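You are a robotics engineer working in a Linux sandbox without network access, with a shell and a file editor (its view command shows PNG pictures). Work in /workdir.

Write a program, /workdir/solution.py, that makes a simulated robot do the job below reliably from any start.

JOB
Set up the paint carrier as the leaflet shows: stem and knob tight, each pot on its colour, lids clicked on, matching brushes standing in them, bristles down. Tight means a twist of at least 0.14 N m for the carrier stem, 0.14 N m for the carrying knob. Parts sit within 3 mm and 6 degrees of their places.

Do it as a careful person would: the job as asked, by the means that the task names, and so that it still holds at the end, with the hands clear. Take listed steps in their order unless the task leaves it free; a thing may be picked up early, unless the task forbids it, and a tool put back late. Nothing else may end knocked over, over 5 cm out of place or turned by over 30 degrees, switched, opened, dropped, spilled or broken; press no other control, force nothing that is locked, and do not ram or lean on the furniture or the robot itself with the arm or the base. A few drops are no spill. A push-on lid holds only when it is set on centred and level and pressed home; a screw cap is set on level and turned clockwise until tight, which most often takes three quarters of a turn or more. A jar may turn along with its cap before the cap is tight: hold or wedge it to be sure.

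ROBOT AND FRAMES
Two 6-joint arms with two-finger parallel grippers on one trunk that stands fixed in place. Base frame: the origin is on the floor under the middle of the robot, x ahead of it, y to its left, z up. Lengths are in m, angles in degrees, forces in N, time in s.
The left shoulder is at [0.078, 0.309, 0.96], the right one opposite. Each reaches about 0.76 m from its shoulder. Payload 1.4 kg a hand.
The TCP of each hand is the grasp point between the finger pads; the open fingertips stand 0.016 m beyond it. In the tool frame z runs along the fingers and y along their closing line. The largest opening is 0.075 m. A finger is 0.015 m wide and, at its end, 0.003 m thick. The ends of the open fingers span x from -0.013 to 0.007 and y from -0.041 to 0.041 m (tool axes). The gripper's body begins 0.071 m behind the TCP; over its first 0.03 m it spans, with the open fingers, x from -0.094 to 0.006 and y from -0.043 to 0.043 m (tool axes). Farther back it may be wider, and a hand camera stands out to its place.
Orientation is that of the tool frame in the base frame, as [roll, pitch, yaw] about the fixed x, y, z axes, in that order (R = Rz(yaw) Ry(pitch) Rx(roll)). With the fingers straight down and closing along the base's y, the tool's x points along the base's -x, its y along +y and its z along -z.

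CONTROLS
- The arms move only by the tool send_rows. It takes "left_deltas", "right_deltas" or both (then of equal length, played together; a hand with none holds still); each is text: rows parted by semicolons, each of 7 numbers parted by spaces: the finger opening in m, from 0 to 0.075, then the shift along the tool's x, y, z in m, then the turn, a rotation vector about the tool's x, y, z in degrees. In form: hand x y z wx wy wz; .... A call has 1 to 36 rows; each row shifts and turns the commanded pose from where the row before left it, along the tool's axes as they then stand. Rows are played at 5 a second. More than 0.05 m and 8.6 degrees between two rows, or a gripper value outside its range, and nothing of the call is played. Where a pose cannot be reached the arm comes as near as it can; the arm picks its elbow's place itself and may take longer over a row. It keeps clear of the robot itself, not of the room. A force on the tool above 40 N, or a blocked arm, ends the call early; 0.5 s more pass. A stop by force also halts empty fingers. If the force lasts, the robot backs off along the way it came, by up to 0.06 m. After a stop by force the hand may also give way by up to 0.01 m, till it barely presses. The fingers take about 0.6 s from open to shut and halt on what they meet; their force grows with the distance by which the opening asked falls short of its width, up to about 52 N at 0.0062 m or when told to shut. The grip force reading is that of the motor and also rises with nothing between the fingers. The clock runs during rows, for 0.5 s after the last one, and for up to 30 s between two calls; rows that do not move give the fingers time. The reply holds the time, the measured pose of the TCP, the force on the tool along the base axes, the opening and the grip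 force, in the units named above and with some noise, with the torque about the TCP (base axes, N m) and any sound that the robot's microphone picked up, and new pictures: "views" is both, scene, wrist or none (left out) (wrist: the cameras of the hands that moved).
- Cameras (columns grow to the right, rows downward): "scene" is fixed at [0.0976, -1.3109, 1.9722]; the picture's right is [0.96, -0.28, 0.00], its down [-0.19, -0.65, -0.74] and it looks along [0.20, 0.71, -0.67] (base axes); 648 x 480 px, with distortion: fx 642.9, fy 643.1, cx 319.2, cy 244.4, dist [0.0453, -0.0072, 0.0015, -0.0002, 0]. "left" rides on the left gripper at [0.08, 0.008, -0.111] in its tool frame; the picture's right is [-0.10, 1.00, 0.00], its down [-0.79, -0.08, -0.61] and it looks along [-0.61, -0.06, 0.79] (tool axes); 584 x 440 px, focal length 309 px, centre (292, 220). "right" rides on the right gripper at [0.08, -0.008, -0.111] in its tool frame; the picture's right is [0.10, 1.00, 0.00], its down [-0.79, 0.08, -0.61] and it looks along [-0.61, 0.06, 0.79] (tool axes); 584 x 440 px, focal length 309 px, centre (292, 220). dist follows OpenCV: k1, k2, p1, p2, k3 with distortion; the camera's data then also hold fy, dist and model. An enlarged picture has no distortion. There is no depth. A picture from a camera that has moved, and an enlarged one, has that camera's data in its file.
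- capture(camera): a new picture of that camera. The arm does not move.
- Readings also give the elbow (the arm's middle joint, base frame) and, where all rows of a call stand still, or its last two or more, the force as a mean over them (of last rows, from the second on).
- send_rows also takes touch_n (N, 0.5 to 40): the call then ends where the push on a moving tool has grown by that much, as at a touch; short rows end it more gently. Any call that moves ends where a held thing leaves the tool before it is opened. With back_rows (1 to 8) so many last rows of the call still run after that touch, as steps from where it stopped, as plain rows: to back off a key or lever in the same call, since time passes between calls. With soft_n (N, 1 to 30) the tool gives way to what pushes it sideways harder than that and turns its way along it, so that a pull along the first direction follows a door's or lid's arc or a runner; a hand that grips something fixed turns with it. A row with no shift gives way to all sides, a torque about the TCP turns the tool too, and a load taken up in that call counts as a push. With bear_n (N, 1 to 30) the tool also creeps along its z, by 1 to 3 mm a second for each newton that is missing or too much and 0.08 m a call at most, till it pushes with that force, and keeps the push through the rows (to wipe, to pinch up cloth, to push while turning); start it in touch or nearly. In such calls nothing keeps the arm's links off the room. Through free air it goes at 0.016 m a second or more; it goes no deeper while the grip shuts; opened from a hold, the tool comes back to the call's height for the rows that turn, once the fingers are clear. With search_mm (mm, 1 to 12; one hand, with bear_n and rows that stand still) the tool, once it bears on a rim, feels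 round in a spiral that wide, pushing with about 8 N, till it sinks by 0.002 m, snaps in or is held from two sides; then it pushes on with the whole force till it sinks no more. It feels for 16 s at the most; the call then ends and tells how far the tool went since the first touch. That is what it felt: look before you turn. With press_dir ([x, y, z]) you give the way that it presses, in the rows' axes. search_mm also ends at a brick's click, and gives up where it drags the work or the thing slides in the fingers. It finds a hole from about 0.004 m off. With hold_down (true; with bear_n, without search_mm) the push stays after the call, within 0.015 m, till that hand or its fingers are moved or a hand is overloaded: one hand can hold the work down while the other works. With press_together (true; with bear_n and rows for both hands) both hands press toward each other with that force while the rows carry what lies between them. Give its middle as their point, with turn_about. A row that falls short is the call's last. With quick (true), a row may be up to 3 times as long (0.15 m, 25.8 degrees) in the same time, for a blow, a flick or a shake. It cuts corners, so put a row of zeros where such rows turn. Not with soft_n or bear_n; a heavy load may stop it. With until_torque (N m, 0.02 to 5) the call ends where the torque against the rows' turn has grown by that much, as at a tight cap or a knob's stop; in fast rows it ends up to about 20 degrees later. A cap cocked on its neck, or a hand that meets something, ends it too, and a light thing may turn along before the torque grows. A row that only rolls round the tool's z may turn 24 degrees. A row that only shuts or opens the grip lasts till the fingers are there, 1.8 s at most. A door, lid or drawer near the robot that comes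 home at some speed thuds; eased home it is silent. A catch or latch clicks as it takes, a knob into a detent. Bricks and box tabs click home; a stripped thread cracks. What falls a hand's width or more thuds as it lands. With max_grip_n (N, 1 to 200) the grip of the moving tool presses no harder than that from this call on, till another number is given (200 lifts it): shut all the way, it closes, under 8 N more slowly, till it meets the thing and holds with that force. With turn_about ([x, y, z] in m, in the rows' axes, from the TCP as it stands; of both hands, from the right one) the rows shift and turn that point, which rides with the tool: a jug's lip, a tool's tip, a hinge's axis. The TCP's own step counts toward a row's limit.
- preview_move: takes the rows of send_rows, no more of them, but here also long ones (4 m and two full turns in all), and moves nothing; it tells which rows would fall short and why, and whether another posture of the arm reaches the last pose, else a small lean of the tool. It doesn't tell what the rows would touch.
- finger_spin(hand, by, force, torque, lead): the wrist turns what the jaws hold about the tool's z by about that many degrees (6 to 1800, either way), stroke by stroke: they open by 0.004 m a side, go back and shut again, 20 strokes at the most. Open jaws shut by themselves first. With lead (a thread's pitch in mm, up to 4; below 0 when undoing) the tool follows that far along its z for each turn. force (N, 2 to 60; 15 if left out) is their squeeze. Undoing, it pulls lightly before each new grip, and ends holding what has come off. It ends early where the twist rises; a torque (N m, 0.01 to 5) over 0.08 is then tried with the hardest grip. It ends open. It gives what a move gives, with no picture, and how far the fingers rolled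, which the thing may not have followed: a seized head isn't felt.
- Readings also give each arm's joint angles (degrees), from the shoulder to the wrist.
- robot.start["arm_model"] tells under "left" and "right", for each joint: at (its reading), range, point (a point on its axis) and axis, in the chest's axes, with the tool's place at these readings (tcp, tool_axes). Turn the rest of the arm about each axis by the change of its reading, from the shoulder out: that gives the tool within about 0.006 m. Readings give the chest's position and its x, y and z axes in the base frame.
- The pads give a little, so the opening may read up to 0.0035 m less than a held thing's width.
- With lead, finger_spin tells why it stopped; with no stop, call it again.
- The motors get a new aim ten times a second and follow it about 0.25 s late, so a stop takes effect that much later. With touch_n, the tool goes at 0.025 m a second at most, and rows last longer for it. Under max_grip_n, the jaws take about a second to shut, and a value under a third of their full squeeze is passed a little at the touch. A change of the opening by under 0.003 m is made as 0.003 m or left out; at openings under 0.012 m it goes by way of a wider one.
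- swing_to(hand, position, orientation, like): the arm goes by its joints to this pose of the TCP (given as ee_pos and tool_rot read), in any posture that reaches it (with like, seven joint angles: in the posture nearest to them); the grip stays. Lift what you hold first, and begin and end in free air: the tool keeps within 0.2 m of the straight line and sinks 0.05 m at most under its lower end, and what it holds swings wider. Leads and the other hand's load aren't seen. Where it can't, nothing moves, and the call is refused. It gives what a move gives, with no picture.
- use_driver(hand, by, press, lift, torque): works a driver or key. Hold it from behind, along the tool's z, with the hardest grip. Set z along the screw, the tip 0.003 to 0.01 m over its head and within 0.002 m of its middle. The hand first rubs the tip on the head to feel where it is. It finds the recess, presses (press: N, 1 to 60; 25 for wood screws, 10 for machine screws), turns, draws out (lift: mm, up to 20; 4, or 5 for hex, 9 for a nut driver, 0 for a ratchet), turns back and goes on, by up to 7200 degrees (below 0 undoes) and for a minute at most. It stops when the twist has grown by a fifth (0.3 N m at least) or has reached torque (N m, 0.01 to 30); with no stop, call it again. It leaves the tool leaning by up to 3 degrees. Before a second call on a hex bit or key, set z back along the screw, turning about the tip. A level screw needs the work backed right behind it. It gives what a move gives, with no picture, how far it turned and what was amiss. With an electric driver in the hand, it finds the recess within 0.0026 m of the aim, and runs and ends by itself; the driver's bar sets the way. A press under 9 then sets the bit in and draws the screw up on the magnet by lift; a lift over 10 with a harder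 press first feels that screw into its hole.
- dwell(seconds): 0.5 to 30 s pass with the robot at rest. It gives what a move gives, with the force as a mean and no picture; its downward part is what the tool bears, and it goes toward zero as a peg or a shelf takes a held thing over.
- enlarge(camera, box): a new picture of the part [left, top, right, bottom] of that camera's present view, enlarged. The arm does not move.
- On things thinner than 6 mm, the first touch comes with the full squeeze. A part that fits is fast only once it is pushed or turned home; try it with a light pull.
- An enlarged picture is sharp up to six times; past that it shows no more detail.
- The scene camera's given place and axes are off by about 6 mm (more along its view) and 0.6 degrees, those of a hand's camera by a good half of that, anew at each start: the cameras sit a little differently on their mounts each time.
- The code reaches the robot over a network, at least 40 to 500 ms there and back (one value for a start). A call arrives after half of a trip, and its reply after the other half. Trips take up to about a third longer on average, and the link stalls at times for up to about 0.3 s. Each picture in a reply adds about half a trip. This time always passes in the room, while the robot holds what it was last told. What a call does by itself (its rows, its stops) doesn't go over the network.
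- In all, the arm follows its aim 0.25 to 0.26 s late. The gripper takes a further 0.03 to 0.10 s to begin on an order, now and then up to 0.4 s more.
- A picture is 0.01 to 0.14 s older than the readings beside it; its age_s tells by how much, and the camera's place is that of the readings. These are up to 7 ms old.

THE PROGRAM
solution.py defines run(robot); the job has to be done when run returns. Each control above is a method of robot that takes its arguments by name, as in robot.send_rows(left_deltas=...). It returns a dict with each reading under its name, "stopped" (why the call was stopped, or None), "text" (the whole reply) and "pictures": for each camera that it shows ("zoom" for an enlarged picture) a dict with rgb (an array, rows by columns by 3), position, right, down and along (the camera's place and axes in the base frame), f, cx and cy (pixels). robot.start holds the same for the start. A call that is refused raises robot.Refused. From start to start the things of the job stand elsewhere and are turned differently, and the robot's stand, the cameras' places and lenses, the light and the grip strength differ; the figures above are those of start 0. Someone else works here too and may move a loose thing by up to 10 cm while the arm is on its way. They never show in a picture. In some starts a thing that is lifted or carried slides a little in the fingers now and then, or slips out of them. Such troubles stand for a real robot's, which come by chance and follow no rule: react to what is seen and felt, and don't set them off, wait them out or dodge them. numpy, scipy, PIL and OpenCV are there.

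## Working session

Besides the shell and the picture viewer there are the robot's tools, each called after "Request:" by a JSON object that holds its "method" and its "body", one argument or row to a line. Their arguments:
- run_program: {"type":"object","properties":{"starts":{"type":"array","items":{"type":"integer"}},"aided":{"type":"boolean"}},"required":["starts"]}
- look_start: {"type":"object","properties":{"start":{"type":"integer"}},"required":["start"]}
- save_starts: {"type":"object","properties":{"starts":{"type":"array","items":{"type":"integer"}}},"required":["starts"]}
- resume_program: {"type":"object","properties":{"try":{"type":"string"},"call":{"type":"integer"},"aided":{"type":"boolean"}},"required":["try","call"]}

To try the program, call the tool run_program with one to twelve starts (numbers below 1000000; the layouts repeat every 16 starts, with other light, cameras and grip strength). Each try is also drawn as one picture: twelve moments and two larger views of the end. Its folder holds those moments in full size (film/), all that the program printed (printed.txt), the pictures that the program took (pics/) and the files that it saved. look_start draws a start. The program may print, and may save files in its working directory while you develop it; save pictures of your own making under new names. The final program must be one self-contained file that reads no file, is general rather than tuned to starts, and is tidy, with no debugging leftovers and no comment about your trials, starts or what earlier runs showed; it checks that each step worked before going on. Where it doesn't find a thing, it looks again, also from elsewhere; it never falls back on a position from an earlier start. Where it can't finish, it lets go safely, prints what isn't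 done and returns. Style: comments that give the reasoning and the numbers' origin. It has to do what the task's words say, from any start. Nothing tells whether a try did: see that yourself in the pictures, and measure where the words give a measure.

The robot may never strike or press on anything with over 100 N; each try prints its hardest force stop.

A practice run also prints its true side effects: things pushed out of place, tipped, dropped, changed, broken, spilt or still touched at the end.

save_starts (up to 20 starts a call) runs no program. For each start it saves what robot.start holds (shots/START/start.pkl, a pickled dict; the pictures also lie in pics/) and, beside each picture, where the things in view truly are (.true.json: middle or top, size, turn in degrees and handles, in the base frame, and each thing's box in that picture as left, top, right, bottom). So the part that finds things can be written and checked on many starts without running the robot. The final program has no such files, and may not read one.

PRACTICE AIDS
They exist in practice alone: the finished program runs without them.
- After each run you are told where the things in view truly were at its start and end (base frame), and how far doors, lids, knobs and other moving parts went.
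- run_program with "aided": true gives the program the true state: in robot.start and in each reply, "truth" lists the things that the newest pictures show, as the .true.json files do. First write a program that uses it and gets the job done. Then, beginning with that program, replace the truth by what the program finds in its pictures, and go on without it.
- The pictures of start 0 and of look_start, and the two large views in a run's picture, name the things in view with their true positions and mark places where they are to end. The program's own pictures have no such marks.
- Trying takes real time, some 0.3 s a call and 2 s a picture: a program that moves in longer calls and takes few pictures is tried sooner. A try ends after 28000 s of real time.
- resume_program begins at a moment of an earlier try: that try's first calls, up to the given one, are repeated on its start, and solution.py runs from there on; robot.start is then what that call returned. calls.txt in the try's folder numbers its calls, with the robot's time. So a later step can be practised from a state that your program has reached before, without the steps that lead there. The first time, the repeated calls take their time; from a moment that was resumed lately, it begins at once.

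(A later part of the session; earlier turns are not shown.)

```bash
cd /workdir; sed -n 1880,2130p solution.py
```

```text
    if within.any():
        things, ground = obstacles.gaps(joints[within], opening_for(part))
        if part not in arm.world.sought:
            # What has rolled stops at a tray's rim, which must not get between the fingers.
            ground = np.minimum(ground, obstacles.gaps(joints[within], 2 * part.radius)[1])
        terms = [np.maximum(0.014 - things, 0) / 0.004, np.maximum(0.002 - ground, 0) / 0.001,
                 np.maximum(16 * DEG - room[within], 0) / (8 * DEG),
                 (joints[within, 4] - np.pi / 2) / (60 * DEG), joints[within, 5] / (120 * DEG)]
        # For a part that has given trouble, the fingertips may rest lightly on the ground.
        fits = (things > 0.002) & (ground > -min(1 + 1.5 * part.searches, 5) * MM)
        cost[within] = np.where(fits, np.sum(np.square(terms), axis=0), np.inf)
    return cost


def blind_share(arm, part, pose, tools):
    """The share of the part that stem and knob hide from the camera, for each tool pose."""
    world = arm.world
    if part in (world.stem, world.knob):
        return 0.0
    posts = [post.solids(world.seat_of(post))[0] for post in (world.stem, world.knob)]
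    eyes = place_of(tools @ arm.mount()).reshape(-1, 3)
    hidden = [np.any([post.hides(point, eyes) for post in posts], axis=0) for point in part.skin(pose)[::5]]
    return np.mean(hidden, axis=0).reshape(tools.shape[:-2])


def slant(tool):
    """The wrist joints are some forty times softer than the others, so the hand pushes along the
    line through them.  Gives that line's level part, as seen from the origin of the outer frame."""
    return unit(apply(tool, -WRIST_TO_TCP[None] - WRIST_LINK / 2 * UP)[..., 0, :]) * [1, 1, 0]


class Options:
    """For each grip, the best way for an arm to hold a part at a pose: its cost and tool pose.
    At its seat the part also has to be in view and, unless it is a brush, be pushed straight."""

    def __init__(self, arm, part, pose, grips=None, at_seat=False):
        grips = HANDLING[part.kind].grips if grips is None else grips
        entry = HANDLING[part.kind].entry if at_seat else 0.01
        poses = pose @ ROUND_THE_AXIS @ grips[:, None]
        obstacles = Obstacles(arm, [part] + arm.world.arms, highest_ground(arm.world, part, pose))
        self.round = awkwardness(arm, obstacles, poses, part, entry + HOVER)
        # The hand comes straight down, so a sloping closing line takes the lower finger's gap away.
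        slope = np.abs(poses[..., 2, 1])
        self.round += np.where(slope < 0.35, np.square(slope / 0.15), np.inf)
        if at_seat:
            self.round += np.square(blind_share(arm, part, raised(pose, entry), raised(poses, entry)) / 0.25)
            self.round += np.square(length(slant(grips[:, None])) / 0.3) * (part.kind != "brush")
            # The picture ends 35 degrees off its middle, and has to show the part's foot.
            self.round[unit(place_of(inverse(grips @ arm.mount())))[:, 2] < np.cos(33 * DEG)] = np.inf
        self.cost, self.tool = self.round.min(axis=1), poses[np.arange(len(grips)), self.round.argmin(axis=1)]


def best_tool_pose(arm, part, pose, grip, at_seat=False):
    options = Options(arm, part, pose, grip[None], at_seat)
    if not np.isfinite(options.cost[0]):
        raise Setback(f"the {arm.side} hand has no room or reach for this grip on the {part}")
    return options.tool[0]


def free_places(world, part, pose):
    """Up to 400 poses, on a grid of 0.035 m, in which a part that is now at this pose can be put
    down on level ground and clear of all else.  One grip turns it by a quarter turn at most, so a
    part that is upside down, or lies the wrong way round, has to be laid on its side on the way."""
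    ground = world.ground
    spots = ground.points.reshape(*ground.SHAPE, 3)[::7, ::7].reshape(-1, 3).copy()
    spots[:, 2] = ground.height(spots)
    places = [] if part.kind == "brush" else [shift(spots)]
    if part.kind == "brush" or tilt_of(pose) > 45 * DEG:
        # The fingertips may reach past a brush, so that is let go a little over the ground.
        places += [shift(spots + max(part.radius, 0.011) * UP) @ turn("z", yaw * DEG) @ turn("y", np.pi / 2)
                   @ shift(-part.height / 2 * UP) for yaw in range(0, 360, 45)]
    places = np.concatenate(places)
    axes = apply(places, np.outer([0, 0.5, 1], part.height * UP))
    free = ground.even[ground.cell(axes)] > max(part.radius, 0.015) + 0.005
    for solid in world.solids([part]) + world.fixtures:
        free &= solid.distance(axes) > part.radius + 0.02
    return np.random.default_rng(len(part.tried)).permutation(places[free.all(axis=1)])[:400]


# ======================================================================================
# Handling one part.
# ======================================================================================

HOVER = 0.02    # the hand stops this far short of a goal for a last look


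def downward(arm):
    return (arm.tool()[:3, :3].T @ -UP).round(4).tolist()


def close_in(arm, part, goal):
    """Bring the open fingers round a part, which may be moved meanwhile.  goal() gives the
    tool's pose for the place where the part is believed to be."""
    world = arm.world
    landmark = world.base if part.state == "fitted" else part
    take_over(arm)
    for _ in range(3):
        tool, expected = goal(), world.pose_of(part)
        # The fingertips reach up to 0.018 m below the TCP.
        clear = part.skin(expected)[:, 2].max() + 0.018 + HOVER - tool[2, 3]
        rungs = ladder(arm, arm.joints_at(tool))[:1 + round(clear / 0.01)]
        travel(arm, arm.pose_at(rungs[-1]), opening_for(part))
        seen = arm.look(part.skin(expected) if part is landmark else None)
        # A finger may hide the part from here; then its surroundings have to do.
        if landmark not in seen and (landmark.misses or not seen):
            landmark.misses += 1
            raise Setback(f"the {landmark} is not seen where it was")
        if length(part.skin(world.pose_of(part)) - part.skin(expected)).max() < 0.008:
            break
    local = inverse(expected) @ tool
    arm.correct(raised(world.pose_of(part) @ local, 0.004))
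    if landmark not in arm.look() and landmark.misses and not beside_rim(world, part, expected):
        raise Setback(f"the {part} is not seen between the fingers")
    if length(place_of(world.pose_of(part) @ local) - place_of(arm.tool())) > 0.015:
        raise Setback(f"the {part} is not between the fingers")
    arm.settle(world.pose_of(part) @ local, 0.001)


def squeeze(arm, part, force):
    """Shut the fingers and check that they meet the part.  The pads give by up to 0.0035 m."""
    arm.set_fingers(0, max_grip_n=force)
    if not -0.0045 < arm.opening - 2 * part.radius < 0.003:
        raise Setback(f"the fingers shut to {arm.opening:.4f} m, which is not the {part}'s width")


def picking_pose(arm, part, grip):
    """Beside a rim there is no room for a finger, so it comes down on the part's flank and rolls it off."""
    ground, tool = arm.world.ground, best_tool_pose(arm, part, part.pose, grip)
    if not beside_rim(arm.world, part, part.pose):
        return tool
    asides = np.outer([1, -1], tool[:3, 1]) * (HANDLING[part.kind].gap + FINGER[0, 2])
    return shift(asides[ground.even[ground.cell(place_of(tool) + 2 * asides)].argmax()]) @ tool


def pick_up(arm, part, grip):
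    """Grip a loose part, lift it and see how it lies in the fingers."""
    arm.world.ground_part(part)
    close_in(arm, part, lambda: picking_pose(arm, part, grip))
    squeeze(arm, part, HANDLING[part.kind].squeeze)
    # The two flat pads centre the part and square it up.
    local = inverse(arm.tool()) @ part.pose
    local = aligned(local, unit(local[:3, 2] * [1, 0, 1]))
    local[1, 3] = 0.0
    arm.holding, part.state, part.pose = part, "held", inverse(arm.mount()) @ local
    arm.load_doubt = 1.5 * MM
    if part.kind == "brush" and length(offset_from(arm, arm.world.seat_of(part))[0]) < POT_MOUTH[0]:
        # Leaning in its pot, it would jam in the lid.
        arm.settle(over(arm, arm.world.seat_of(part), 0.004), 0.001)
    rise(arm, HOVER)
    look_at_load(arm)


def look_at_load(arm):
    """Look, and make sure that the part is still in the hand.  Gives the parts seen."""
    for _ in range(2):
        seen = arm.look(arm.holding.skin(arm.load_pose()))
        if arm.holding in seen:
            return seen
    raise Setback(f"the {arm.holding} is not seen in the fingers")


def over(arm, seat, height):
    """The nearest tool pose that holds the part in line with the seat, this high over it."""
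    load = aligned(arm.load_pose(), seat[:3, 2])
    load[:3, 3] = place_of(seat) + height * UP
    return load @ arm.hold()


def offset_from(arm, seat):
    """How the held part's foot lies from the seat, and the angle between their axes."""
    relative = inverse(seat) @ arm.load_pose()
    return seat[:3, :3] @ place_of(relative), tilt_of(relative)


def carry_over(arm):
    """Bring the held part over its seat, following the base if that has been moved."""
    world, part = arm.world, arm.holding
    for _ in range(4):
        take_over(arm)
        tool = best_tool_pose(arm, part, world.seat_of(part), arm.hold(), at_seat=True)
        travel(arm, raised(tool, HANDLING[part.kind].entry + HOVER))
        if world.base not in look_at_load(arm):
            search(world, world.base)
        elif length(offset_from(arm, world.seat_of(part))[0][:2]) < 0.015:
            return
    raise Setback(f"the {part} does not get over its place")


def line_up(arm, aside):
    """Bring the held part just over the mouth of its seat, or this far beside that.  Part and base
    are measured in the same picture, so the arm's and the camera's errors drop out."""
    world, part = arm.world, arm.holding
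    # A mouth leaves about 0.5 mm round its part, and its chamfer 1 mm more.
    for tolerance in np.array([0.9, 1.0, 1.2, 1.5, 2.0]) * MM:
        arm.settle(over(arm, shift(aside) @ world.seat_of(part), HANDLING[part.kind].entry + 0.006), 0.7 * MM)
        seen = look_at_load(arm)
        offset, tilt = offset_from(arm, shift(aside) @ world.seat_of(part))
        if world.base not in seen or length(offset[:2]) > 0.015:
            carry_over(arm)
        elif length(offset[:2]) < tolerance and tilt < 2 * DEG * tolerance / MM:
            return shift(aside) @ world.seat_of(part)
    raise Setback(f"the {part} does not come to rest over its place")


def lower(arm, seat, mouth, floor):
    """Take the held part down through a mouth to a floor (heights over the seat).  True, and no
    farther, once it bears on something: the push has grown by twice what the joints' friction feigns.
    Round the mouth the steps are short, since a hard push on the rim swivels a part in the fingers."""
    free = arm.force[2]
    for _ in range(12):
        offset = offset_from(arm, seat)[0]
        if offset[2] < floor + 0.5 * MM:
            break
        step = -UP * (0.0025 if offset[2] > mouth - 0.005 else max(offset[2] - floor, 0.0015))
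        if offset[2] > mouth:
            step[:2] = -0.6 * offset[:2]
        arm.glide(shift(step) @ arm.pose_at(arm.aim), SLOW, rest=2)
        if arm.force[2] - free > 4:
            arm.load_doubt = 1 * MM
            return True
    return False


def let_go(arm):
    part, pose = arm.holding, arm.load_pose()
    arm.set_fingers(opening_for(part))
    arm.holding = None
    arm.world.put(part, pose, level_spread(0.004, 0.002, 5 * DEG, 2 * DEG))


def set_in(arm):
    """Put the held part into its seat and let go of it.  Where it lands on the rim, it is lifted
    and tried a little to one side: the wrist is too soft to drag it along."""
    world, part = arm.world, arm.holding
    handling = HANDLING[part.kind]
    carry_over(arm)
    # A slanted push slides down the chamfer on the wrist's side and jams on the other.
    bias = 0.002 * slant(shift(-place_of(arm.load_pose())) @ arm.tool()) * (part.kind != "brush")
    # The picture is least sure of depth, so the first tries are along the line of sight.
    sight = turn("z", heading(place_of(arm.camera() - arm.load_pose())))
    ring = apply(sight, circle(0.0016, 0, 6))[[0, 3, 1, 5, 2, 4]]
    for aside in bias + np.vstack([np.zeros(3), ring, 2 * ring[:2]]):
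        seat, arm.heard = line_up(arm, aside), ""
        lower(arm, seat, handling.entry, handling.rest)
        look_at_load(arm)
        (*sideways, height), tilt = offset_from(arm, world.seat_of(part))
        # Nothing squares a brush up once it is let go.
        if height < (handling.entry + handling.rest) / 2 and (part.kind != "brush" or tilt < 3.5 * DEG):
            break
        arm.glide(raised(arm.pose_at(arm.aim), handling.entry + 0.009 - height), SLOW)
    else:
```

```bash
cd /workdir; grep -n -i "knob" solution.py | head -70; awk '$2>300 && $2<560' runs/046_start236/calls.txt | awk '{printf "%s:%s:%s ", $1,$2,substr($4,1,4)}'; ls runs/046_start236/pics | grep png | sed -n 50,110p | tr '\n' ' '
```

```text
1:"""Sets up the paint carrier in the leaflet's order: stem, knob, pots, lids, brushes.
272:    "knob": [(11, 0), (14.5, 0.9), (17.4, 3.5), (19.4, 7.5), (20, 12), (20, 20), (19.3, 24),
285:UNDERSIDE_RINGS = {"stem": [0.0047], "knob": [0.0047], "pot": [0.0228], "lid": [0.0271, 0.025, 0.0078, 0.0063]}
317:        if self.kind in ("stem", "knob"):
318:            return shift(UP * (BASE_TOP + (self.kind == "knob") * PROFILES["stem"][-1, 1]))
644:        (0.2 px) change the seeming size, and so the depth; the round knob hardly shows its tilt."""
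647:        tilt = {"base": 0.2, "knob": 4.0}.get(part.kind, 0.7) * DEG
710:        self.base, self.stem, self.knob = Part("base", WOOD), Part("stem", WOOD), Part("knob", ORANGE)
714:        self.parts = [self.base, self.stem, self.knob] + self.pots + self.lids + self.brushes
974:        hide most of the base, so its knob serves as a mark for it, too."""
979:        if part is self.base and self.knob.fast:
980:            heights[self.knob] = self.knob.middle(self.knob.seat())[2]
1719:    # A knob that leans by less than 25 degrees rolls back on its flat; the others show their tilt well.
1720:    upright = tilt_of(pose) < (25 if part.kind == "knob" else 4) * DEG
1754:    less a degree for doubt; a brush's tip is 3 mm off at 5 degrees already, and the round knob hardly
1761:            and tilt_of(found) < {"knob": 25, "brush": 4}.get(part.kind, 5) * DEG)
1802:    confirm(world, [world.stem, world.knob] + world.lids)
1845:    "knob": Handling([((0, 10, 20, 30, 40), (16,), 6, 0), ((-25, -12, 50, 60), (16,), 6, 1),
1895:    """The share of the part that stem and knob hide from the camera, for each tool pose."""
1897:    if part in (world.stem, world.knob):
1899:    posts = [post.solids(world.seat_of(post))[0] for post in (world.stem, world.knob)]
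2233:    knob: arm, grip, the yaw at which it begins, and its angle."""
2302:    """Turn the stem or the knob till it is down on its seat and a second, short stroke also finds
2319:    """Ease the carrier off the table by its knob and turn it, to bring wells within reach.
2321:    swing = Swing(world, world.knob)
2325:        squeeze(arm, world.knob, 40)
2336:    world.knob.tried.clear()
2406:    wells = [None] if sample in (world.stem, world.knob) else [well for well in PAINTS if well not in taken]
2413:    for angle in np.arange(0, 360 if world.knob.fast else 1, 20) * DEG:
2444:    for step in ([world.stem], [world.knob], world.pots, world.lids, world.brushes):
151:300.7:send 152:301.0:capt 153:303.3:send 154:309.4:send 155:310.6:send 156:313.0:send 157:319.6:send 158:319.8:capt 159:322.2:send 160:322.5:capt 161:324.0:send 162:325.4:send 163:327.1:send 164:333.3:send 165:334.5:send 166:336.2:send 167:336.4:capt 168:339.1:send 169:340.5:send 170:341.7:send 171:341.9:capt 172:345.0:send 173:349.6:send 174:349.9:capt 175:350.3:enla 176:352.7:send 177:352.9:capt 178:354.6:send 179:360.4:send 180:362.1:send 181:363.7:send 182:367.1:send 183:368.9:send 184:369.2:capt 185:369.6:enla 186:371.9:send 187:372.2:capt 188:373.8:send 189:375.1:send 190:380.9:send 191:382.7:send 192:383.8:send 193:387.4:send 194:389.6:send 195:389.8:capt 196:390.2:enla 197:392.6:send 198:392.8:capt 199:394.4:send 200:400.1:send 201:401.9:send 202:403.1:send 203:406.9:send 204:409.6:send 205:409.9:capt 206:410.3:enla 207:412.7:send 208:413.0:capt 209:414.6:send 210:420.3:send 211:422.1:send 212:423.3:send 213:426.8:send 214:432.4:send 215:432.7:capt 216:433.1:enla 217:435.5:send 218:435.8:capt 219:437.4:send 220:438.8:send 221:440.2:send 222:441.6:send 223:443.5:send 224:445.2:send 225:445.5:capt 226:446.0:enla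 227:453.4:send 228:453.7:capt 229:454.1:enla 230:456.1:send 231:456.4:capt 232:456.8:enla 233:458.8:send 234:460.6:send 235:462.3:send 236:464.1:send 237:465.9:send 238:468.0:send 239:468.2:capt 240:468.6:enla 241:470.1:send 242:470.3:capt 243:472.8:send 244:478.8:send 245:479.1:capt 246:481.6:send 247:481.9:capt 248:483.5:send 249:484.8:send 250:487.8:send 251:493.8:send 252:494.0:capt 253:496.0:send 254:501.9:send 255:503.0:send 256:509.0:send 257:509.2:capt 258:510.8:send 259:512.2:send 260:514.2:send 261:520.2:send 262:521.4:send 263:527.3:send 264:527.5:capt 265:529.1:send 266:531.0:send 267:536.9:send 268:538.0:send 269:544.0:send 270:544.3:capt 271:545.8:send 272:547.7:send 273:553.6:send 274:554.8:send 1029_right.png 102_zoom.png 1030_zoom.png 1032_right.png 1035_right.png 1038_left.png 1041_right.png 1044_right.png 1045_zoom.png 1048_right.png 1049_zoom.png 104_left.png 1052_right.png 1053_zoom.png 1056_right.png 1057_zoom.png 109_left.png 110_zoom.png 112_left.png 113_zoom.png 118_left.png 119_zoom.png 129_left.png 130_zoom.png 133_left.png 138_right.png 140_right.png 146_right.png 153_right.png 160_right.png 162_right.png 170_right.png 177_right.png 179_right.png 186_right.png 193_right.png 195_right.png 202_right.png 207_right.png 210_right.png 211_zoom.png 213_right.png 221_right.png 222_zoom.png 224_right.png 233_right.png 234_zoom.png 236_right.png 244_right.png 245_zoom.png 247_right.png 255_right.png 256_zoom.png 258_right.png 265_right.png 266_zoom.png 269_right.png 270_zoom.png 272_right.png 273_zoom.png 280_right.png 
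```

```bash
cd /workdir; python - <<'E'
import cv2,numpy as np
d='runs/046_start236/pics/'
names=['210_right','213_right','221_right','224_right','233_right','236_right','244_right','247_right','255_right','258_right','265_right','266_zoom']
ims=[]
for n in names:
    im=cv2.resize(cv2.imread(d+n+'.png'),(438,330)); cv2.putText(im,n,(5,20),0,0.6,(0,0,255),2); ims.append(im)
cv2.imwrite('dev/m.png',np.vstack([np.hstack(ims[i:i+4]) for i in range(0,12,4)]))
E
sed -n 2130,2529p solution.py
```

```text
    else:
        raise Setback(f"the {part} stays {height:.4f} m over its seat")
    if part.kind == "lid":
        push(arm, 26)
    elif part.kind == "brush" and length(sideways) > 0.002:
        # The lid's hole is 0.047 m up, so each millimetre that the tip is off leans the brush by 1.2 degrees.
        arm.settle(over(arm, world.seat_of(part), 0.004), 0.001)
        lower(arm, seat, handling.entry, handling.rest)
    let_go(arm)
    part.state, part.pose = "fitted", raised(part.seat(), handling.rest)
    part.fast = handling.rest == 0 or part.kind == "lid" and "snap" in arm.heard
    arm.look()
    confirm(world, [part], arm)
    part.tried.clear()
    if part.kind == "pot" and part not in world.sought:
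        # A well would take a fallen pot upside down, too.
        examine(world, part, part.middle(world.seat_of(part)))


def push(arm, force):
    """From a touch or nearly, press down step by step till a click or this force, and ease off.
    The wrist is wound up against the push as it grows, which keeps it upright."""
    start, free, depth = arm.pose_at(arm.aim), min(arm.force[2], 2.0), 0.0
    at, axes, tool = joint_axes(arm.sign, arm.read)
    wind_up = np.sum(axes * np.cross(place_of(tool) - at, -UP), axis=1) * WRIST_GIVE
    path = [arm.aim]
    while "snap" not in arm.heard and arm.force[2] - free < force and depth < 0.005 + force / SOFTEST:
        depth += np.clip((force + free - arm.force[2]) / STIFFEST, 0.001, 0.002)
        path.append(arm.joints_at(raised(start, -depth)) + wind_up * max(arm.force[2] - free, 0))
        arm.follow(np.array(path[-2:]), STEADY, rest=2)
    arm.follow(np.array([arm.aim, arm.joints_at(raised(start, arm.tool()[2, 3] - start[2, 3]))]), STEADY)


def press_home(world, lid):
    """Press a lid that sits on its pot till it clicks, with both fingertips in its funnel."""
    # The lowest corner of a leaning fingertip is to lie on the lid's middle line, 2.5 mm under its rim.
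    leans = np.arange(10, 51, 10) * DEG
    touches = tool_pose((lid.height - 0.0025) * UP, 0.0, leans) @ shift([-FINGER_BACK, 0, -FINGER[0, 0]])
    costs = np.array([Options(arm, lid, world.pose_of(lid), touches, True).cost for arm in world.arms])
    arm, touch = (things[i] for things, i in zip((world.arms, touches), np.unravel_index(costs.argmin(), costs.shape)))
    take_over(arm)
    local = inverse(world.pose_of(lid)) @ best_tool_pose(arm, lid, world.pose_of(lid), touch, at_seat=True)
    travel(arm, raised(world.pose_of(lid) @ local, HOVER), 0.032)
    if world.base not in arm.look():
        raise Setback("the base is not seen under the hand")
    arm.settle(raised(world.pose_of(lid) @ local, 0.004), 0.001)
    arm.heard = ""
    arm.correct(world.pose_of(lid) @ local, SLOW)
    # A click takes up to about 25 N, and the robot stops a move at 40 N.
    push(arm, 32)
    lid.fast |= "snap" in arm.heard
    rise(arm, HOVER)
    arm.look()
    confirm(world, [lid], arm)
    if not lid.fast:
        world.put(lid, world.pose_of(lid), level_spread(0.002, 0.002, 0.0, 3 * DEG))
        raise Setback("a lid does not click, and has to be set on anew")


def place_nearby(arm):
    """A free place for the held part; a little over it, in case the fingertips stand past the part."""
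    part, pose = arm.holding, arm.load_pose()
    places = raised(free_places(arm.world, part, pose), 0.005)
    costs = [Options(arm, part, place, arm.hold()[None]).cost[0] + 10 * length(place_of(place - pose))
             for place in places]
    if not np.isfinite(costs).any():
        raise Setback(f"there is no free place for the {part}")
    return places[np.argmin(costs)]


def put_down(arm, pose):
    part = arm.holding
    take_over(arm)
    travel(arm, raised(best_tool_pose(arm, part, pose, arm.hold()), HOVER))
    # A load that is not seen has slid, and has to feel for the ground all the way.
    if part in arm.look(part.skin(arm.load_pose())):
        arm.settle(over(arm, pose, 0.006), 0.002)
    lower(arm, pose, -0.005, -0.011)
    let_go(arm)
    rise(arm, HOVER)
    # On its side, a part may roll or tip.
    if part not in arm.look() or tilt_of(pose) > 45 * DEG:
        arm.world.lose(part, part.pose)


# ======================================================================================
# Turning about the carrier's axis.  finger_spin needs an upright tool, which seldom reaches
# the base, so the whole arm swings a leaning hand round the axis, stroke by stroke.
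# ======================================================================================

# The pads slip on a part at about 0.7 x squeeze x radius.  This much of squeeze x radius lets
# them slip at three times the twist that the job asks for, so a thread cannot be forced.
CLUTCH = 0.6
# The 0.14 N m of the job, and 0.05 for the scatter of the reading from stroke to stroke.
TIGHT = 0.19
MOST_TWIST = 2 * 0.14
PITCH = 1.1 * MM
# Enough to wind up the soft arm; on longer strokes, slipping pads creep off a tight part.
TRIAL = 40 * DEG


class Swing:
    """The widest clockwise stroke that either arm can make with a hold on the stem or the
    knob: arm, grip, the yaw at which it begins, and its angle."""

    def __init__(self, world, part):
        self.world, self.part, self.turned, best = world, part, None, -np.inf
        handling = HANDLING[part.kind]
        for arm, extras in zip(world.arms, handling.costs + 2 * staleness(world, part)):
            for grip, costs in enumerate(Options(arm, part, self.axis(), at_seat=True).round):
                for first in range(len(costs)):
                    run = costs[first - np.arange(17)]
                    count = np.argmin(np.r_[run < 8, False])
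                    if count > 1 and count - run[:count].mean() - extras[grip] > best:
                        best, chosen = count - run[:count].mean() - extras[grip], (arm, grip)
                        self.first, self.angle = first * 10 * DEG, (count - 1) * 10 * DEG
        if not np.isfinite(best):
            raise Setback(f"neither arm can turn the {part}")
        part.tried.append(chosen)
        self.arm, self.grip = chosen[0], handling.grips[chosen[1]]

    def axis(self):
        return shift(place_of(self.world.pose_of(self.part)))

    def tool(self, turned=0.0):
        return self.axis() @ turn("z", self.first - turned) @ self.grip

    def wind_back(self, angle):
        """Take the open hand to this angle before the stroke's end, and look where the base is now."""
        arm, goal = self.arm, max(self.angle - angle, 0.0)
        if self.turned is None or length(place_of(self.tool(self.turned) - arm.tool())) > 0.01:
            close_in(arm, self.part, lambda: self.tool(goal))
        else:
            arm.follow(np.r_[[arm.aim], arm.joints_at(self.tool(np.linspace(self.turned, goal, 20)))], BRISK)
            if self.world.base not in arm.look() or length(place_of(self.tool(goal)) - place_of(arm.tool())) > 0.015:
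                raise Setback("the base is not seen where it was")
            arm.settle(self.tool(goal), 0.0015)
        self.turned = goal

    def stroke(self, pace, **options):
        """Turn the command clockwise to the stroke's end, keeping whatever it leads the tool by."""
        command = self.arm.pose_at(self.arm.aim)
        axis = shift(place_of(command) + place_of(self.axis()) - place_of(self.tool(self.turned)))
        poses = axis @ turn("z", np.linspace(0, self.turned - self.angle, 20)) @ inverse(axis) @ command
        self.turned = self.angle
        self.arm.follow(self.arm.joints_at(poses), pace, **options)

    def let_go(self):
        self.arm.set_fingers(opening_for(self.part))

    def twist(self, angle):
        """One stroke of screwing.  Gives the twist at its end; infinite if the twist has ended the
        stroke early or has worked the pads off the part."""
        self.wind_back(angle)
        gauge(self.arm, self.part)
        squeeze(self.arm, self.part, CLUTCH / self.part.radius)
        try:
            # A light push starts the thread, follows it down, and keeps the base from turning along.
            self.stroke(BRISK if angle > TRIAL else STEADY, bear_n=5, press_dir=downward(self.arm),
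                        until_torque=MOST_TWIST)
            twist = self.arm.torque[2]
        except Stopped as stop:
            if "torque" not in str(stop) and "left the tool" not in str(stop):
                raise
            twist, self.turned = np.inf, difference(self.tool(), self.arm.tool())[2]
        self.let_go()
        if twist > TIGHT:
            self.world.loosen(self.world.base, 0.002, 10 * DEG)
        return twist


def screw_down(world, part):
    """Turn the stem or the knob till it is down on its seat and a second, short stroke also finds
    it tight.  The twist is always read in the same posture, so the joints' friction is the same
    each time, and a stroke with open fingers shows how much it is."""
    swing = Swing(world, part)
    swing.wind_back(TRIAL)
    swing.stroke(STEADY)
    tight = TIGHT + swing.arm.torque[2]
    strokes = int(2 * np.pi * (HANDLING[part.kind].rest / PITCH + 3) / swing.angle)
    if not any(swing.twist(swing.angle) > tight and swing.twist(TRIAL) > tight for _ in range(strokes)):
        raise Setback(f"the {part} does not come tight")
    part.fast, part.pose = True, part.seat()
    swing.arm.look()
    confirm(world, [part], swing.arm)
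    part.tried.clear()


def turn_carrier(world, angle):
    """Ease the carrier off the table by its knob and turn it, to bring wells within reach.
    It only ever turns clockwise, so any drag on the table tightens the threads."""
    swing = Swing(world, world.knob)
    arm, count = swing.arm, int(np.ceil(angle / swing.angle))
    for _ in range(count):
        swing.wind_back(angle / count)
        squeeze(arm, world.knob, 40)
        # The carrier's 5 N sag the arm by about 3 mm.
        arm.glide(raised(arm.pose_at(arm.aim), 0.006), SLOW)
        before = arm.tool()
        swing.stroke(STEADY)
        arm.glide(raised(arm.pose_at(arm.aim), -0.007), SLOW)
        swing.let_go()
        world.base.pose = world.base.pose @ turn("z", difference(arm.tool(), before)[2])
        world.loosen(world.base, 0.004, 11 * DEG)
        if world.base not in arm.look():
            raise Setback("the base is not seen as it was turned")
    world.knob.tried.clear()


# ======================================================================================
# Deciding what to do next.  Costs are in the units of awkwardness().
# ======================================================================================

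# Each extra handling is another chance of a slip, so it has to save this much awkwardness.
TURN_COST, RELAY_COST = 3.0, 5.0
Move = collections.namedtuple("Move", "cost part arm grip well turn relay", defaults=(None, 0.0, None))


def costs_at(world, part, pose, at_seat=False):
    """The cost of holding the part at a pose, by arm and by grip."""
    return np.array([Options(arm, part, pose, at_seat=at_seat).cost + HANDLING[part.kind].costs / 2
                     for arm in world.arms])


def staleness(world, part):
    """Each try makes that grip and its like dearer, so a failed move is not simply repeated."""
    leans = HANDLING[part.kind].leans
    costs = np.zeros((len(world.arms), len(leans)))
    for arm, grip in part.tried:
        costs[world.arms.index(arm)] += 1 + 2 * np.exp(-np.square((leans - leans[grip]) / (15 * DEG)))
    return costs


def seat_costs(world, part, wells, angle):
    """The cost of setting such a part in, by well, arm and grip, with the carrier turned by angle."""
    before = world.base.pose
    world.base.pose = before @ turn("z", -angle)
    costs = [costs_at(world, part, world.base.pose @ part.seat(well), at_seat=True) for well in wells]
    world.base.pose = before
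    return np.array(costs) + (TURN_COST + angle / np.pi if angle else 0.0)


def cheapest(world, part, costs, **details):
    arm, grip = np.unravel_index(costs.argmin(), costs.shape)
    return Move(costs.min(), part, world.arms[arm], grip, **details)


def relays(world, part, picks, seats):
    """The moves to a free place, each with the cost of the whole way to the seat, which may lead
    by two more such places.  picks and seats are the costs at the two ends, by arm and grip."""
    places = free_places(world, part, part.pose)
    holds = np.reshape([costs_at(world, part, place) for place in places], (-1, *seats.shape))
    onward = seats
    for _ in range(3):
        by_place = holds + RELAY_COST + (holds + onward).min(axis=(1, 2), keepdims=True)
        onward = np.minimum(seats, by_place.min(axis=0, initial=np.inf))
    return [cheapest(world, part, picks + costs, relay=place) for place, costs in zip(places, by_place)]


def clearings(world, part):
    """The moves that take the nearest loose neighbour well away from a part that it hems in."""
    gaps = {other: other.solids(other.pose)[0].distance(part.skin(part.pose)).min()
            for other in world.parts if other.state == "loose" and other not in (part, world.base)}
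    neighbour = min(gaps, key=gaps.get, default=None)
    if neighbour is None or gaps[neighbour] > 0.04:
        return []
    picks = costs_at(world, neighbour, neighbour.pose) + staleness(world, neighbour)
    return [move for move in relays(world, neighbour, picks, np.zeros(picks.shape))
            if length(neighbour.middle(move.relay) - part.middle(part.pose)) > 0.13]


def next_move(world, parts):
    """The next move toward fitting these parts, which are of one kind: straight into a seat if
    that is easy, else after a turn of the carrier, or by way of a free place on the table."""
    sample = parts[0]
    taken = [part.well for part in world.fitted() if part.kind == sample.kind]
    wells = [None] if sample in (world.stem, world.knob) else [well for well in PAINTS if well not in taken]
    # Far wells come first, while nothing stands in front of them.
    wells.sort(key=lambda well: -(world.base.pose @ sample.seat(well))[0, 3])
    picks = np.array([costs_at(world, part, part.pose) + staleness(world, part) for part in parts])
    mismatch = np.array([[np.inf if part.colour in PAINTS and part.colour != well else 0.0 for part in parts]
                         for well in wells])
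    moves, all_seats = [], []
    for angle in np.arange(0, 360 if world.knob.fast else 1, 20) * DEG:
        all_seats.append(seat_costs(world, sample, wells, angle))
        costs = all_seats[-1][:, None] + picks + mismatch[..., None, None]
        # Any lid goes on any pot: share them out so that each arm keeps enough for its own side.
        for well, part in zip(*linear_sum_assignment(np.minimum(costs.min(axis=(2, 3)), 100))):
            moves.append(cheapest(world, parts[part], costs[well, part], well=wells[well], turn=angle))
            if angle == 0 and moves[-1].cost < picks[part].min() + TURN_COST:
                return moves[-1]
    easiest = picks.min(axis=(1, 2)).argmin()
    if min(move.cost for move in moves) > picks[easiest].min() + RELAY_COST:
        seats = (np.min(all_seats, axis=0) + mismatch[:, easiest, None, None]).min(axis=0)
        moves += relays(world, parts[easiest], picks[easiest], seats)
    if not np.isfinite([move.cost for move in moves]).any():
        moves += clearings(world, parts[easiest])
    best = min(moves, key=lambda move: move.cost)
    if not np.isfinite(best.cost):
        for part in parts:
            part.misses += 1
        raise Setback(f"no grip takes the {sample} from where it lies to its place")
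    return best


def advance(world):
    """Do the next thing that the leaflet asks for."""
    if not world.surveyed:
        return survey(world)
    if world.base.state == "lost" or world.base.misses:
        search(world, world.base)
    for arm in world.arms:
        if arm.holding is not None:
            return set_in(arm)
    for step in ([world.stem], [world.knob], world.pots, world.lids, world.brushes):
        for part in step:
            if part.state == "fitted" and not part.fast:
                return (press_home if part.kind == "lid" else screw_down)(world, part)
        waiting = [part for part in step if part.state != "fitted"]
        if waiting:
            break
    else:
        return inspect(world)
    for part in waiting:
        if part.state == "lost" or part.misses > 1:
            return search(world, part)
    # What has fallen on the carrier is in the others' way.
    on_carrier = [part for part in waiting
                  if length((part.middle(part.pose) - place_of(world.base.pose))[:2]) < world.base.radius]
    move = next_move(world, on_carrier or waiting)
    if move.turn:
        return turn_carrier(world, move.turn)
    move.part.tried.append((move.arm, move.grip))
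    pick_up(move.arm, move.part, HANDLING[move.part.kind].grips[move.grip])
    if move.relay is None:
        move.part.well = move.well
        set_in(move.arm)
    else:
        put_down(move.arm, move.relay)


def free_hand(arm):
    """After a setback: put down what the hand still has, or note its loss, and get clear."""
    part = arm.holding
    if arm.grip == 0:
        arm.play(rest=5)
    if part is not None and arm.opening < min(2 * part.radius, part.height) / 2:
        arm.world.lose(part, raised(arm.load_pose(), -part.lowest(arm.load_pose())))
        arm.holding = None
    if arm.holding is not None:
        rise(arm, 0.06)
        put_down(arm, place_nearby(arm))
        if part not in arm.world.sought:
            arm.world.lose(part, part.pose)
    elif arm.grip == 0:
        arm.set_fingers(arm.opening + 0.014)
    rise(arm, OVER_THE_KIT - arm.tool()[2, 3])


def empty_hand(arm):
    """If no free place could be reached, lower the load till something bears it, and let go."""
    part = arm.holding
    if part is not None:
        below = shift(place_of(arm.load_pose()) * [1, 1, 0])
        any(lower(arm, below, 0.0, 0.0) for _ in range(10))
        let_go(arm)
        arm.world.lose(part, part.pose)
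        rise(arm, OVER_THE_KIT)


def attempt(action, argument):
    """False if the action ends in a setback."""
    try:
        action(argument)
    except Setback as setback:
        print(f"Setback: {setback}")
        return False
    return True


def work(world):
    """A part that is upside down takes seven steps, so the job is given up after twenty without a gain."""
    most_done, idle, stuck = 0, 0, 0
    while not world.inspected and idle < 20:
        going = attempt(advance, world) or all([attempt(free_hand, arm) for arm in world.arms])
        stuck = 0 if going else stuck + 1
        for arm in world.arms if stuck >= 3 else ():
            attempt(empty_hand, arm)
        done = [part for part in world.fitted() if part.fast]
        most_done, idle = max(len(done), most_done), 0 if len(done) > most_done else idle + 1
    for action, arm in itertools.product((empty_hand, park), world.arms):
        attempt(action, arm)
    undone = [str(part) for part in world.parts if part is not world.base and part not in done]
    print("The carrier is set up." if world.inspected else "Not done: " + (", ".join(undone) or "the last check"))


def run(robot):
    world = World()
    world.arms = [Arm(robot, side, world) for side in ("right", "left")]
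    work(world)
```

View /workdir/dev/m.png

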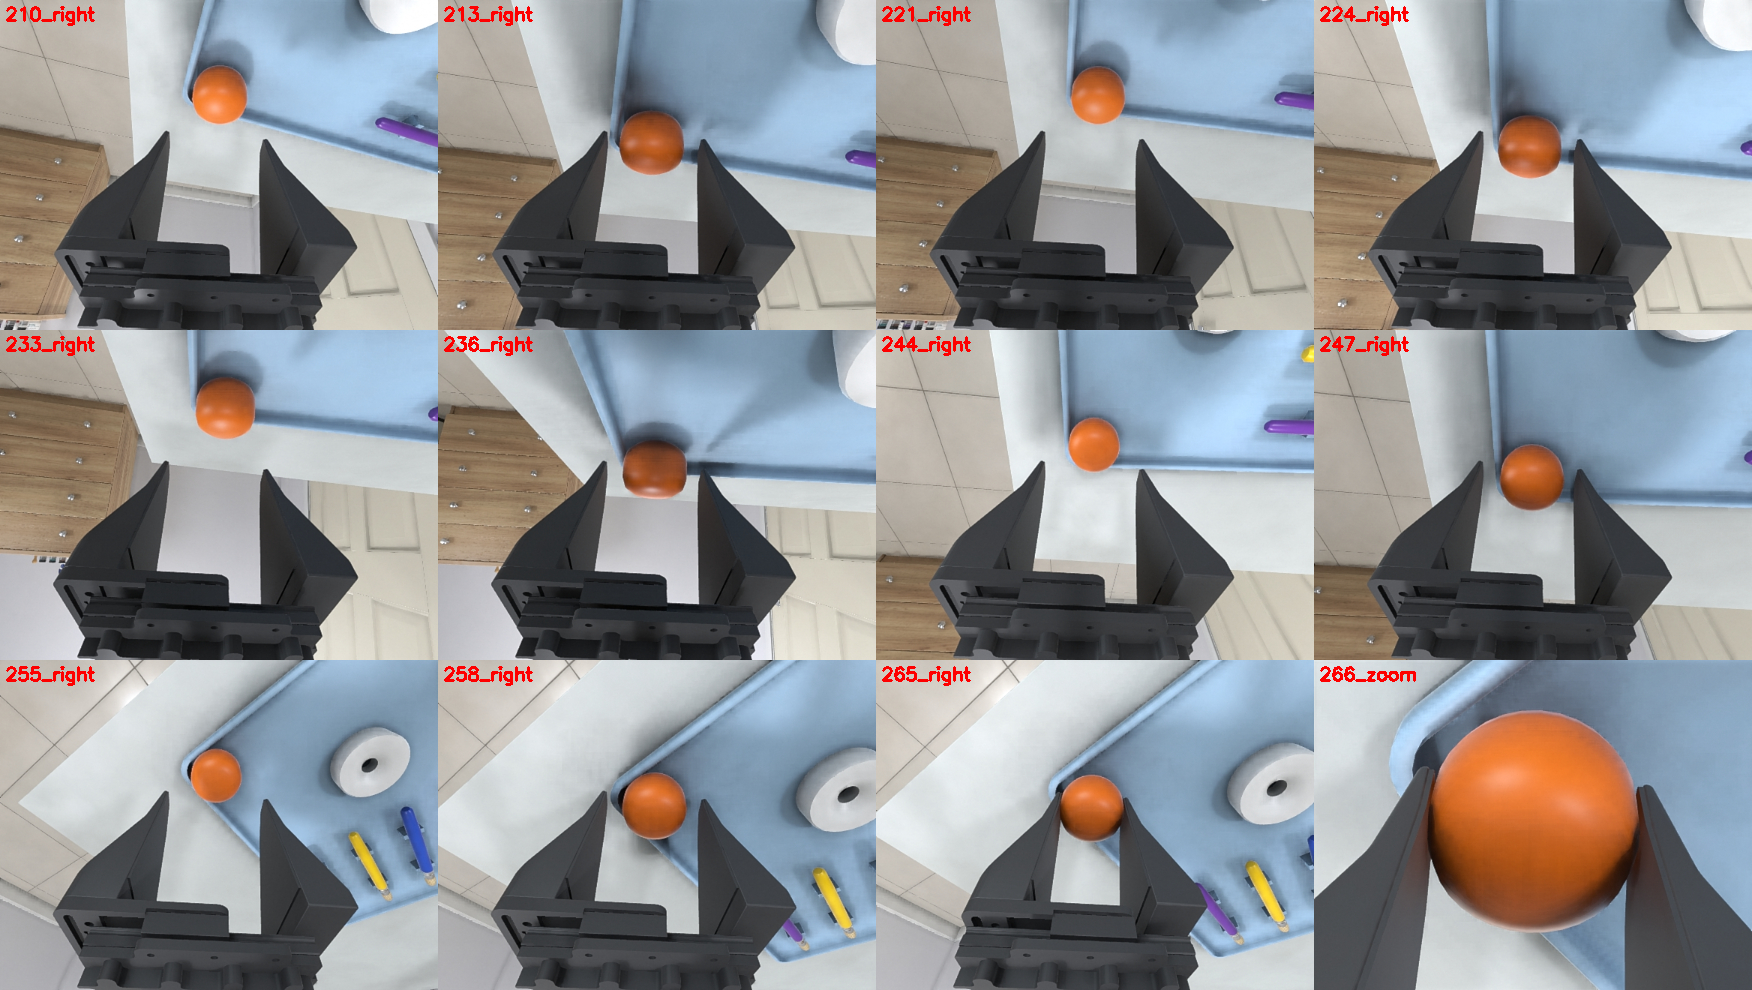

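```bash
cd /workdir; grep -n "sought\|beside_rim\|searches\|\.tried" solution.py; sed -n '/^class Ground/,/^class [A-FH-Z]/p' solution.py | head -110; sed -n '/^def beside_rim/,/^def /p' solution.py; sed -n 1812,1892p solution.py
```

```text
309:        self.searches = 0       # how often it had to be looked for
310:        self.tried = []         # the arms and grips that have been chosen for it
567:        may be off in size and shape, too, so its edges are first sought farther away."""
715:        self.sought = {self.base}       # if one of these is missing, each picture is searched for it
770:        self.sought.discard(part)
840:        orderly = own[0] in self.sought or own[0].state == "fitted"
851:        return seen + [part for part in self.parts if part in self.sought and part not in seen
894:        least_points, least_share = (50, 0.05) if part is self.base else (16, 0.45 if part in self.sought else 0.25)
1517:    if not any(base in look_at(arm, spot, base.searches + attempt) for attempt in range(3) for spot in spots):
1518:        base.searches += 1
1532:        base.searches += 1
1561:    world.sought.update(world.parts)
1583:# and on anything, so its axis is sought in all directions and checked from several sides.
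1732:    views, first = [], part.searches % 4
1733:    part.searches += 1
1734:    if part not in world.sought:
1808:        if brush.state == "loose" and (tilt_of(brush.pose) > 10 * DEG or brush.searches):
1861:def beside_rim(world, part, pose):
1869:    if part in world.sought:
1871:    return part.lowest(pose) if beside_rim(world, part, pose) else TRAY_RIM
1882:        if part not in arm.world.sought:
1889:        fits = (things > 0.002) & (ground > -min(1 + 1.5 * part.searches, 5) * MM)
1956:    return np.random.default_rng(len(part.tried)).permutation(places[free.all(axis=1)])[:400]
1991:    if landmark not in arm.look() and landmark.misses and not beside_rim(world, part, expected):
2008:    if not beside_rim(arm.world, part, part.pose):
2143:    part.tried.clear()
2144:    if part.kind == "pot" and part not in world.sought:
2248:        part.tried.append(chosen)
2315:    part.tried.clear()
2336:    world.knob.tried.clear()
2358:    for arm, grip in part.tried:
2462:    move.part.tried.append((move.arm, move.grip))
2482:        if part not in arm.world.sought:
class Ground:
    """A map of the table top in 5 mm cells: bare table, tray floors and tray rims."""

    CELL, CORNER, SHAPE = 0.005, np.array([0.05, -0.85]), (180, 340)

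    def __init__(self):
        index = np.indices(self.SHAPE).reshape(2, -1).T
        self.points = np.c_[self.CORNER + self.CELL * index, np.full(len(index), TRAY_FLOOR)]
        self.votes = np.zeros(len(index))               # for tray, less those against
        self.heights = np.full(self.SHAPE, TRAY_RIM)    # unmapped ground may be a rim
        self.even = np.zeros(self.SHAPE)                # radius of level ground round each cell

    def cell(self, points):
        index = np.rint((points[..., :2] - self.CORNER) / self.CELL).astype(int)
        return tuple(np.moveaxis(np.clip(index, 0, np.array(self.SHAPE) - 1), -1, 0))

    def height(self, points):
        return self.heights[self.cell(points)]

    def add(self, picture, camera, solids):
        """Count the colour of each cell that the picture shows from nearby."""
        seen = apply(inverse(camera), self.points)
        pixels = picture.project(seen)
        keep = np.flatnonzero((seen[:, 2] > 0.05) & (length(seen) < 0.55) & (picture.at(picture.free, pixels) > 0))
        for solid in solids:
            keep = keep[~solid.hides(place_of(camera), self.points[keep])]
        label = picture.at(picture.label, pixels[keep])
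        self.votes[keep] += 1.0 * (label == TRAY) - 1.0 * (label == WHITE)

    def finish(self, footprints):
        """Draw the map.  footprints are points on the parts' feet: a tray is a patch of its
        colour that reaches to some, and since the table is convex, all between is on it."""
        under = self.cell(footprints)
        mask = cv2.morphologyEx((self.votes > 0).reshape(self.SHAPE).astype(np.uint8), cv2.MORPH_OPEN,
                                np.ones((5, 5), np.uint8))
        count, patch = cv2.connectedComponents(cv2.dilate(mask, np.ones((5, 5), np.uint8)))
        support = [np.transpose(under)[:, ::-1]]
        self.heights[:] = 0.0
        for number in set(patch[under]) - {0}:
            cells = np.argwhere((patch == number) & (mask > 0))[:, ::-1]
            if len(cells) * self.CELL ** 2 > 0.02:
                support.append(np.rint(cv2.boxPoints(cv2.minAreaRect(cells))).astype(np.int32))
                cv2.fillConvexPoly(self.heights, support[-1], TRAY_FLOOR)
                cv2.polylines(self.heights, support[-1:], True, TRAY_RIM, 3)
        level = np.zeros(self.SHAPE, np.uint8)
        cv2.fillConvexPoly(level, cv2.convexHull(np.vstack(support).astype(np.int32)), 1)
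        level[self.heights == TRAY_RIM] = 0
        self.even = self.CELL * cv2.distanceTransform(level, cv2.DIST_L2, 5)


def printed_points(views):
    """Points of the room, by crossing the sight lines of features that two views share."""
    sift, sights = cv2.SIFT_create(contrastThreshold=0.02), []
    for picture, camera in views:
        features, looks = sift.detectAndCompute(picture.grey(), picture.free)
        if len(features) > 1:
            rays = unit(picture.rays([feature.pt for feature in features])) @ camera[:3, :3].T
            sights.append((place_of(camera), rays, looks))
    points = []
    for (eye, rays, looks), (other_eye, other_rays, other_looks) in itertools.combinations(sights, 2):
        for best, second in cv2.BFMatcher().knnMatch(looks, other_looks, k=2):
            ray, other_ray = rays[best.queryIdx], other_rays[best.trainIdx]
            if best.distance < 0.75 * second.distance and ray @ other_ray < np.cos(6 * DEG):
                far, other_far = np.linalg.lstsq(np.c_[ray, -other_ray], other_eye - eye, rcond=None)[0]
                if min(far, other_far) > 0.18 and length(eye + far * ray - other_eye - other_far * other_ray) < 0.004:
                    points.append(eye + far * ray)
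    return np.reshape(points, (-1, 3))


def sheet_through(points):
    """The leaflet as a box round the steep plane that holds most of the points, or None."""
    if len(points) < 20:
        return None
    trios = points[np.random.default_rng(0).integers(len(points), size=(400, 3))]
    normals = unit(np.cross(trios[:, 1] - trios[:, 0], trios[:, 2] - trios[:, 0]))
    near = np.abs(np.sum((points - trios[:, :1]) * normals[:, None], axis=2)) < 0.008
    points = points[near[np.argmax(near.sum(axis=1) * (length(normals[:, :2]) > 0.5))]]
    if len(points) < 20:
        return None
    normal = np.linalg.svd(points - points.mean(axis=0), full_matrices=False)[2][2]
    normal *= np.sign(normal[0])
    level = unit(np.cross(UP, normal))
    pose = np.eye(4)
    pose[:3, :3] = np.c_[level, np.cross(normal, level), normal]
    middle = np.percentile(points @ pose[:3, :3], [1, 99], axis=0).mean(axis=0)
    middle[1] = LEAFLET_SIZE[1] / 2 - middle[2] * pose[2, 2] / pose[2, 1]     # it stands on the table
    return Box(pose @ shift(middle + LEAFLET_SIZE[2] / 2 * UP), LEAFLET_SIZE)


# ======================================================================================
# One arm: its readings, its true pose as the filter has it, its moves and its pictures.
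# ======================================================================================

MOST_ROWS = 36
# Paces as (shift, turn) a row; the control allows 0.05 m and 8.6 degrees.
BRISK, STEADY, SLOW = (0.03, 6.5 * DEG), (0.01, 5 * DEG), (0.003, 3 * DEG)
SOFTEST, STIFFEST = 1000.0, 5000.0      # N/m: how the push grows as the command goes on past a touch
# Radians per N m.  The wrist joints give about 0.1; less is taken, so as never to overdo it.
WRIST_GIVE = np.array([0, 0, 0, 0.07, 0.07, 0.07])


class Setback(Exception):
def beside_rim(world, part, pose):
    """Whether a fallen part lies along a tray's rim and is too thin to be gripped above that."""
    return (part.kind in ("brush", "stem") and abs(pose[2, 2]) < 0.3 and part.lowest(pose) < TRAY_FLOOR + 0.003
            and world.ground.even[world.ground.cell(part.middle(pose))] < opening_for(part) / 2 + 0.008)


def highest_ground(world, part, pose):
            world.lose(brush, brush.pose)
            raise Setback(f"the {brush} is not seen standing straight in its pot")
    world.inspected = True


# ======================================================================================
# Choosing grips.  The closing line always crosses the part's axis at a right angle, so a
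# grip is a lean and a height, and the hand may stand at any angle round the axis.
# ======================================================================================

class Handling:
    """How one kind of part is handled, in degrees, mm and N.

    grips: groups of (leans of the tool against the axis, heights of the pinch over the foot,
    tool z of the pinch, extra cost).  gap: left on each side by the open fingers.
    squeeze: grip force.  entry: how far over its seat the part first meets its mate.
    rest: how far over its seat it stays till it is screwed or pressed home."""

    def __init__(self, grips, gap, squeeze, entry, rest):
        self.leans, height, depth, self.costs = np.array([
            (lean * DEG, height * MM, depth * MM, cost)
            for leans, heights, depth, cost in grips for lean in leans for height in heights]).T
        self.grips = tool_pose(np.outer(height, UP), 0.0, self.leans) @ shift(-np.outer(depth, UP))
        self.gap, self.squeeze, self.entry, self.rest = gap * MM, squeeze, entry * MM, rest * MM


# An upright tool reaches only about 0.5 m, so grips lean forward.  A grip that leans by about 60
# degrees serves a lying part as well as a standing one, which stands up the brushes.  Between -50
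# and -20 degrees the camera would see a brush end-on.  The sideways grips are for fallen parts.
SIDEWAYS = [way * lean for way in (1, -1) for lean in (38, 50, 62, 75, 90, 110, 130, 142, 165)]
HANDLING = {
    "stem": Handling([((10, 20, 30, 40, 50), (70,), 4, 0), ((-10, *SIDEWAYS), (30, 64), 8, 3)],
                     gap=11, squeeze=35, entry=14, rest=4),
    "knob": Handling([((0, 10, 20, 30, 40), (16,), 6, 0), ((-25, -12, 50, 60), (16,), 6, 1),
                      (SIDEWAYS, (15,), 9, 3), (SIDEWAYS, (12, 18), 14, 7)], gap=10, squeeze=35, entry=14, rest=7),
    "pot": Handling([((15, 25, 35, 45), (38,), 4, 0), ((-15, 0, 55, 62), (38,), 4, 0.5),
                     (SIDEWAYS, (18, 36), 6, 3)], gap=7, squeeze=45, entry=16, rest=0),
    "lid": Handling([((0, 10, 20, 30, 40), (11,), 10, 0), ((-25, -12, 50), (11,), 10, 1),
                     (SIDEWAYS, (5, 11), 12, 3)], gap=6, squeeze=45, entry=13, rest=1.6),
    "brush": Handling([((-62, -55), (84,), 10, 0), ((-75, -65, -55, 45, 60, 75, 100, 125), (84, 105), 14, 4)],
                      gap=7, squeeze=25, entry=50, rest=0),
}
ROUND_THE_AXIS = turn("z", np.arange(0, 360, 10) * DEG)


def opening_for(part):
    return 2 * (part.radius + HANDLING[part.kind].gap)


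def beside_rim(world, part, pose):
    """Whether a fallen part lies along a tray's rim and is too thin to be gripped above that."""
    return (part.kind in ("brush", "stem") and abs(pose[2, 2]) < 0.3 and part.lowest(pose) < TRAY_FLOOR + 0.003
            and world.ground.even[world.ground.cell(part.middle(pose))] < opening_for(part) / 2 + 0.008)


def highest_ground(world, part, pose):
    """How much of a rim counts for the fingers.  Parts are laid out clear of its crest."""
    if part in world.sought:
        return TRAY_RIM - 0.003
    return part.lowest(pose) if beside_rim(world, part, pose) else TRAY_RIM


def awkwardness(arm, obstacles, poses, part, headroom):
    """A cost for handling a part at each of these tool poses: near 0 for a relaxed arm with room
    round the hand, infinite where the hand does not fit or cannot rise by headroom."""
    joints = arm.joints_at(poses)
    room = np.minimum(joint_room(joints), joint_room(arm.joints_at(raised(poses, headroom))))
    cost, within = np.full(room.shape, np.inf), room > JOINT_SPARE
    if within.any():
        things, ground = obstacles.gaps(joints[within], opening_for(part))
        if part not in arm.world.sought:
            # What has rolled stops at a tray's rim, which must not get between the fingers.
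            ground = np.minimum(ground, obstacles.gaps(joints[within], 2 * part.radius)[1])
        terms = [np.maximum(0.014 - things, 0) / 0.004, np.maximum(0.002 - ground, 0) / 0.001,
                 np.maximum(16 * DEG - room[within], 0) / (8 * DEG),
                 (joints[within, 4] - np.pi / 2) / (60 * DEG), joints[within, 5] / (120 * DEG)]
        # For a part that has given trouble, the fingertips may rest lightly on the ground.
        fits = (things > 0.002) & (ground > -min(1 + 1.5 * part.searches, 5) * MM)
        cost[within] = np.where(fits, np.sum(np.square(terms), axis=0), np.inf)
    return cost
```

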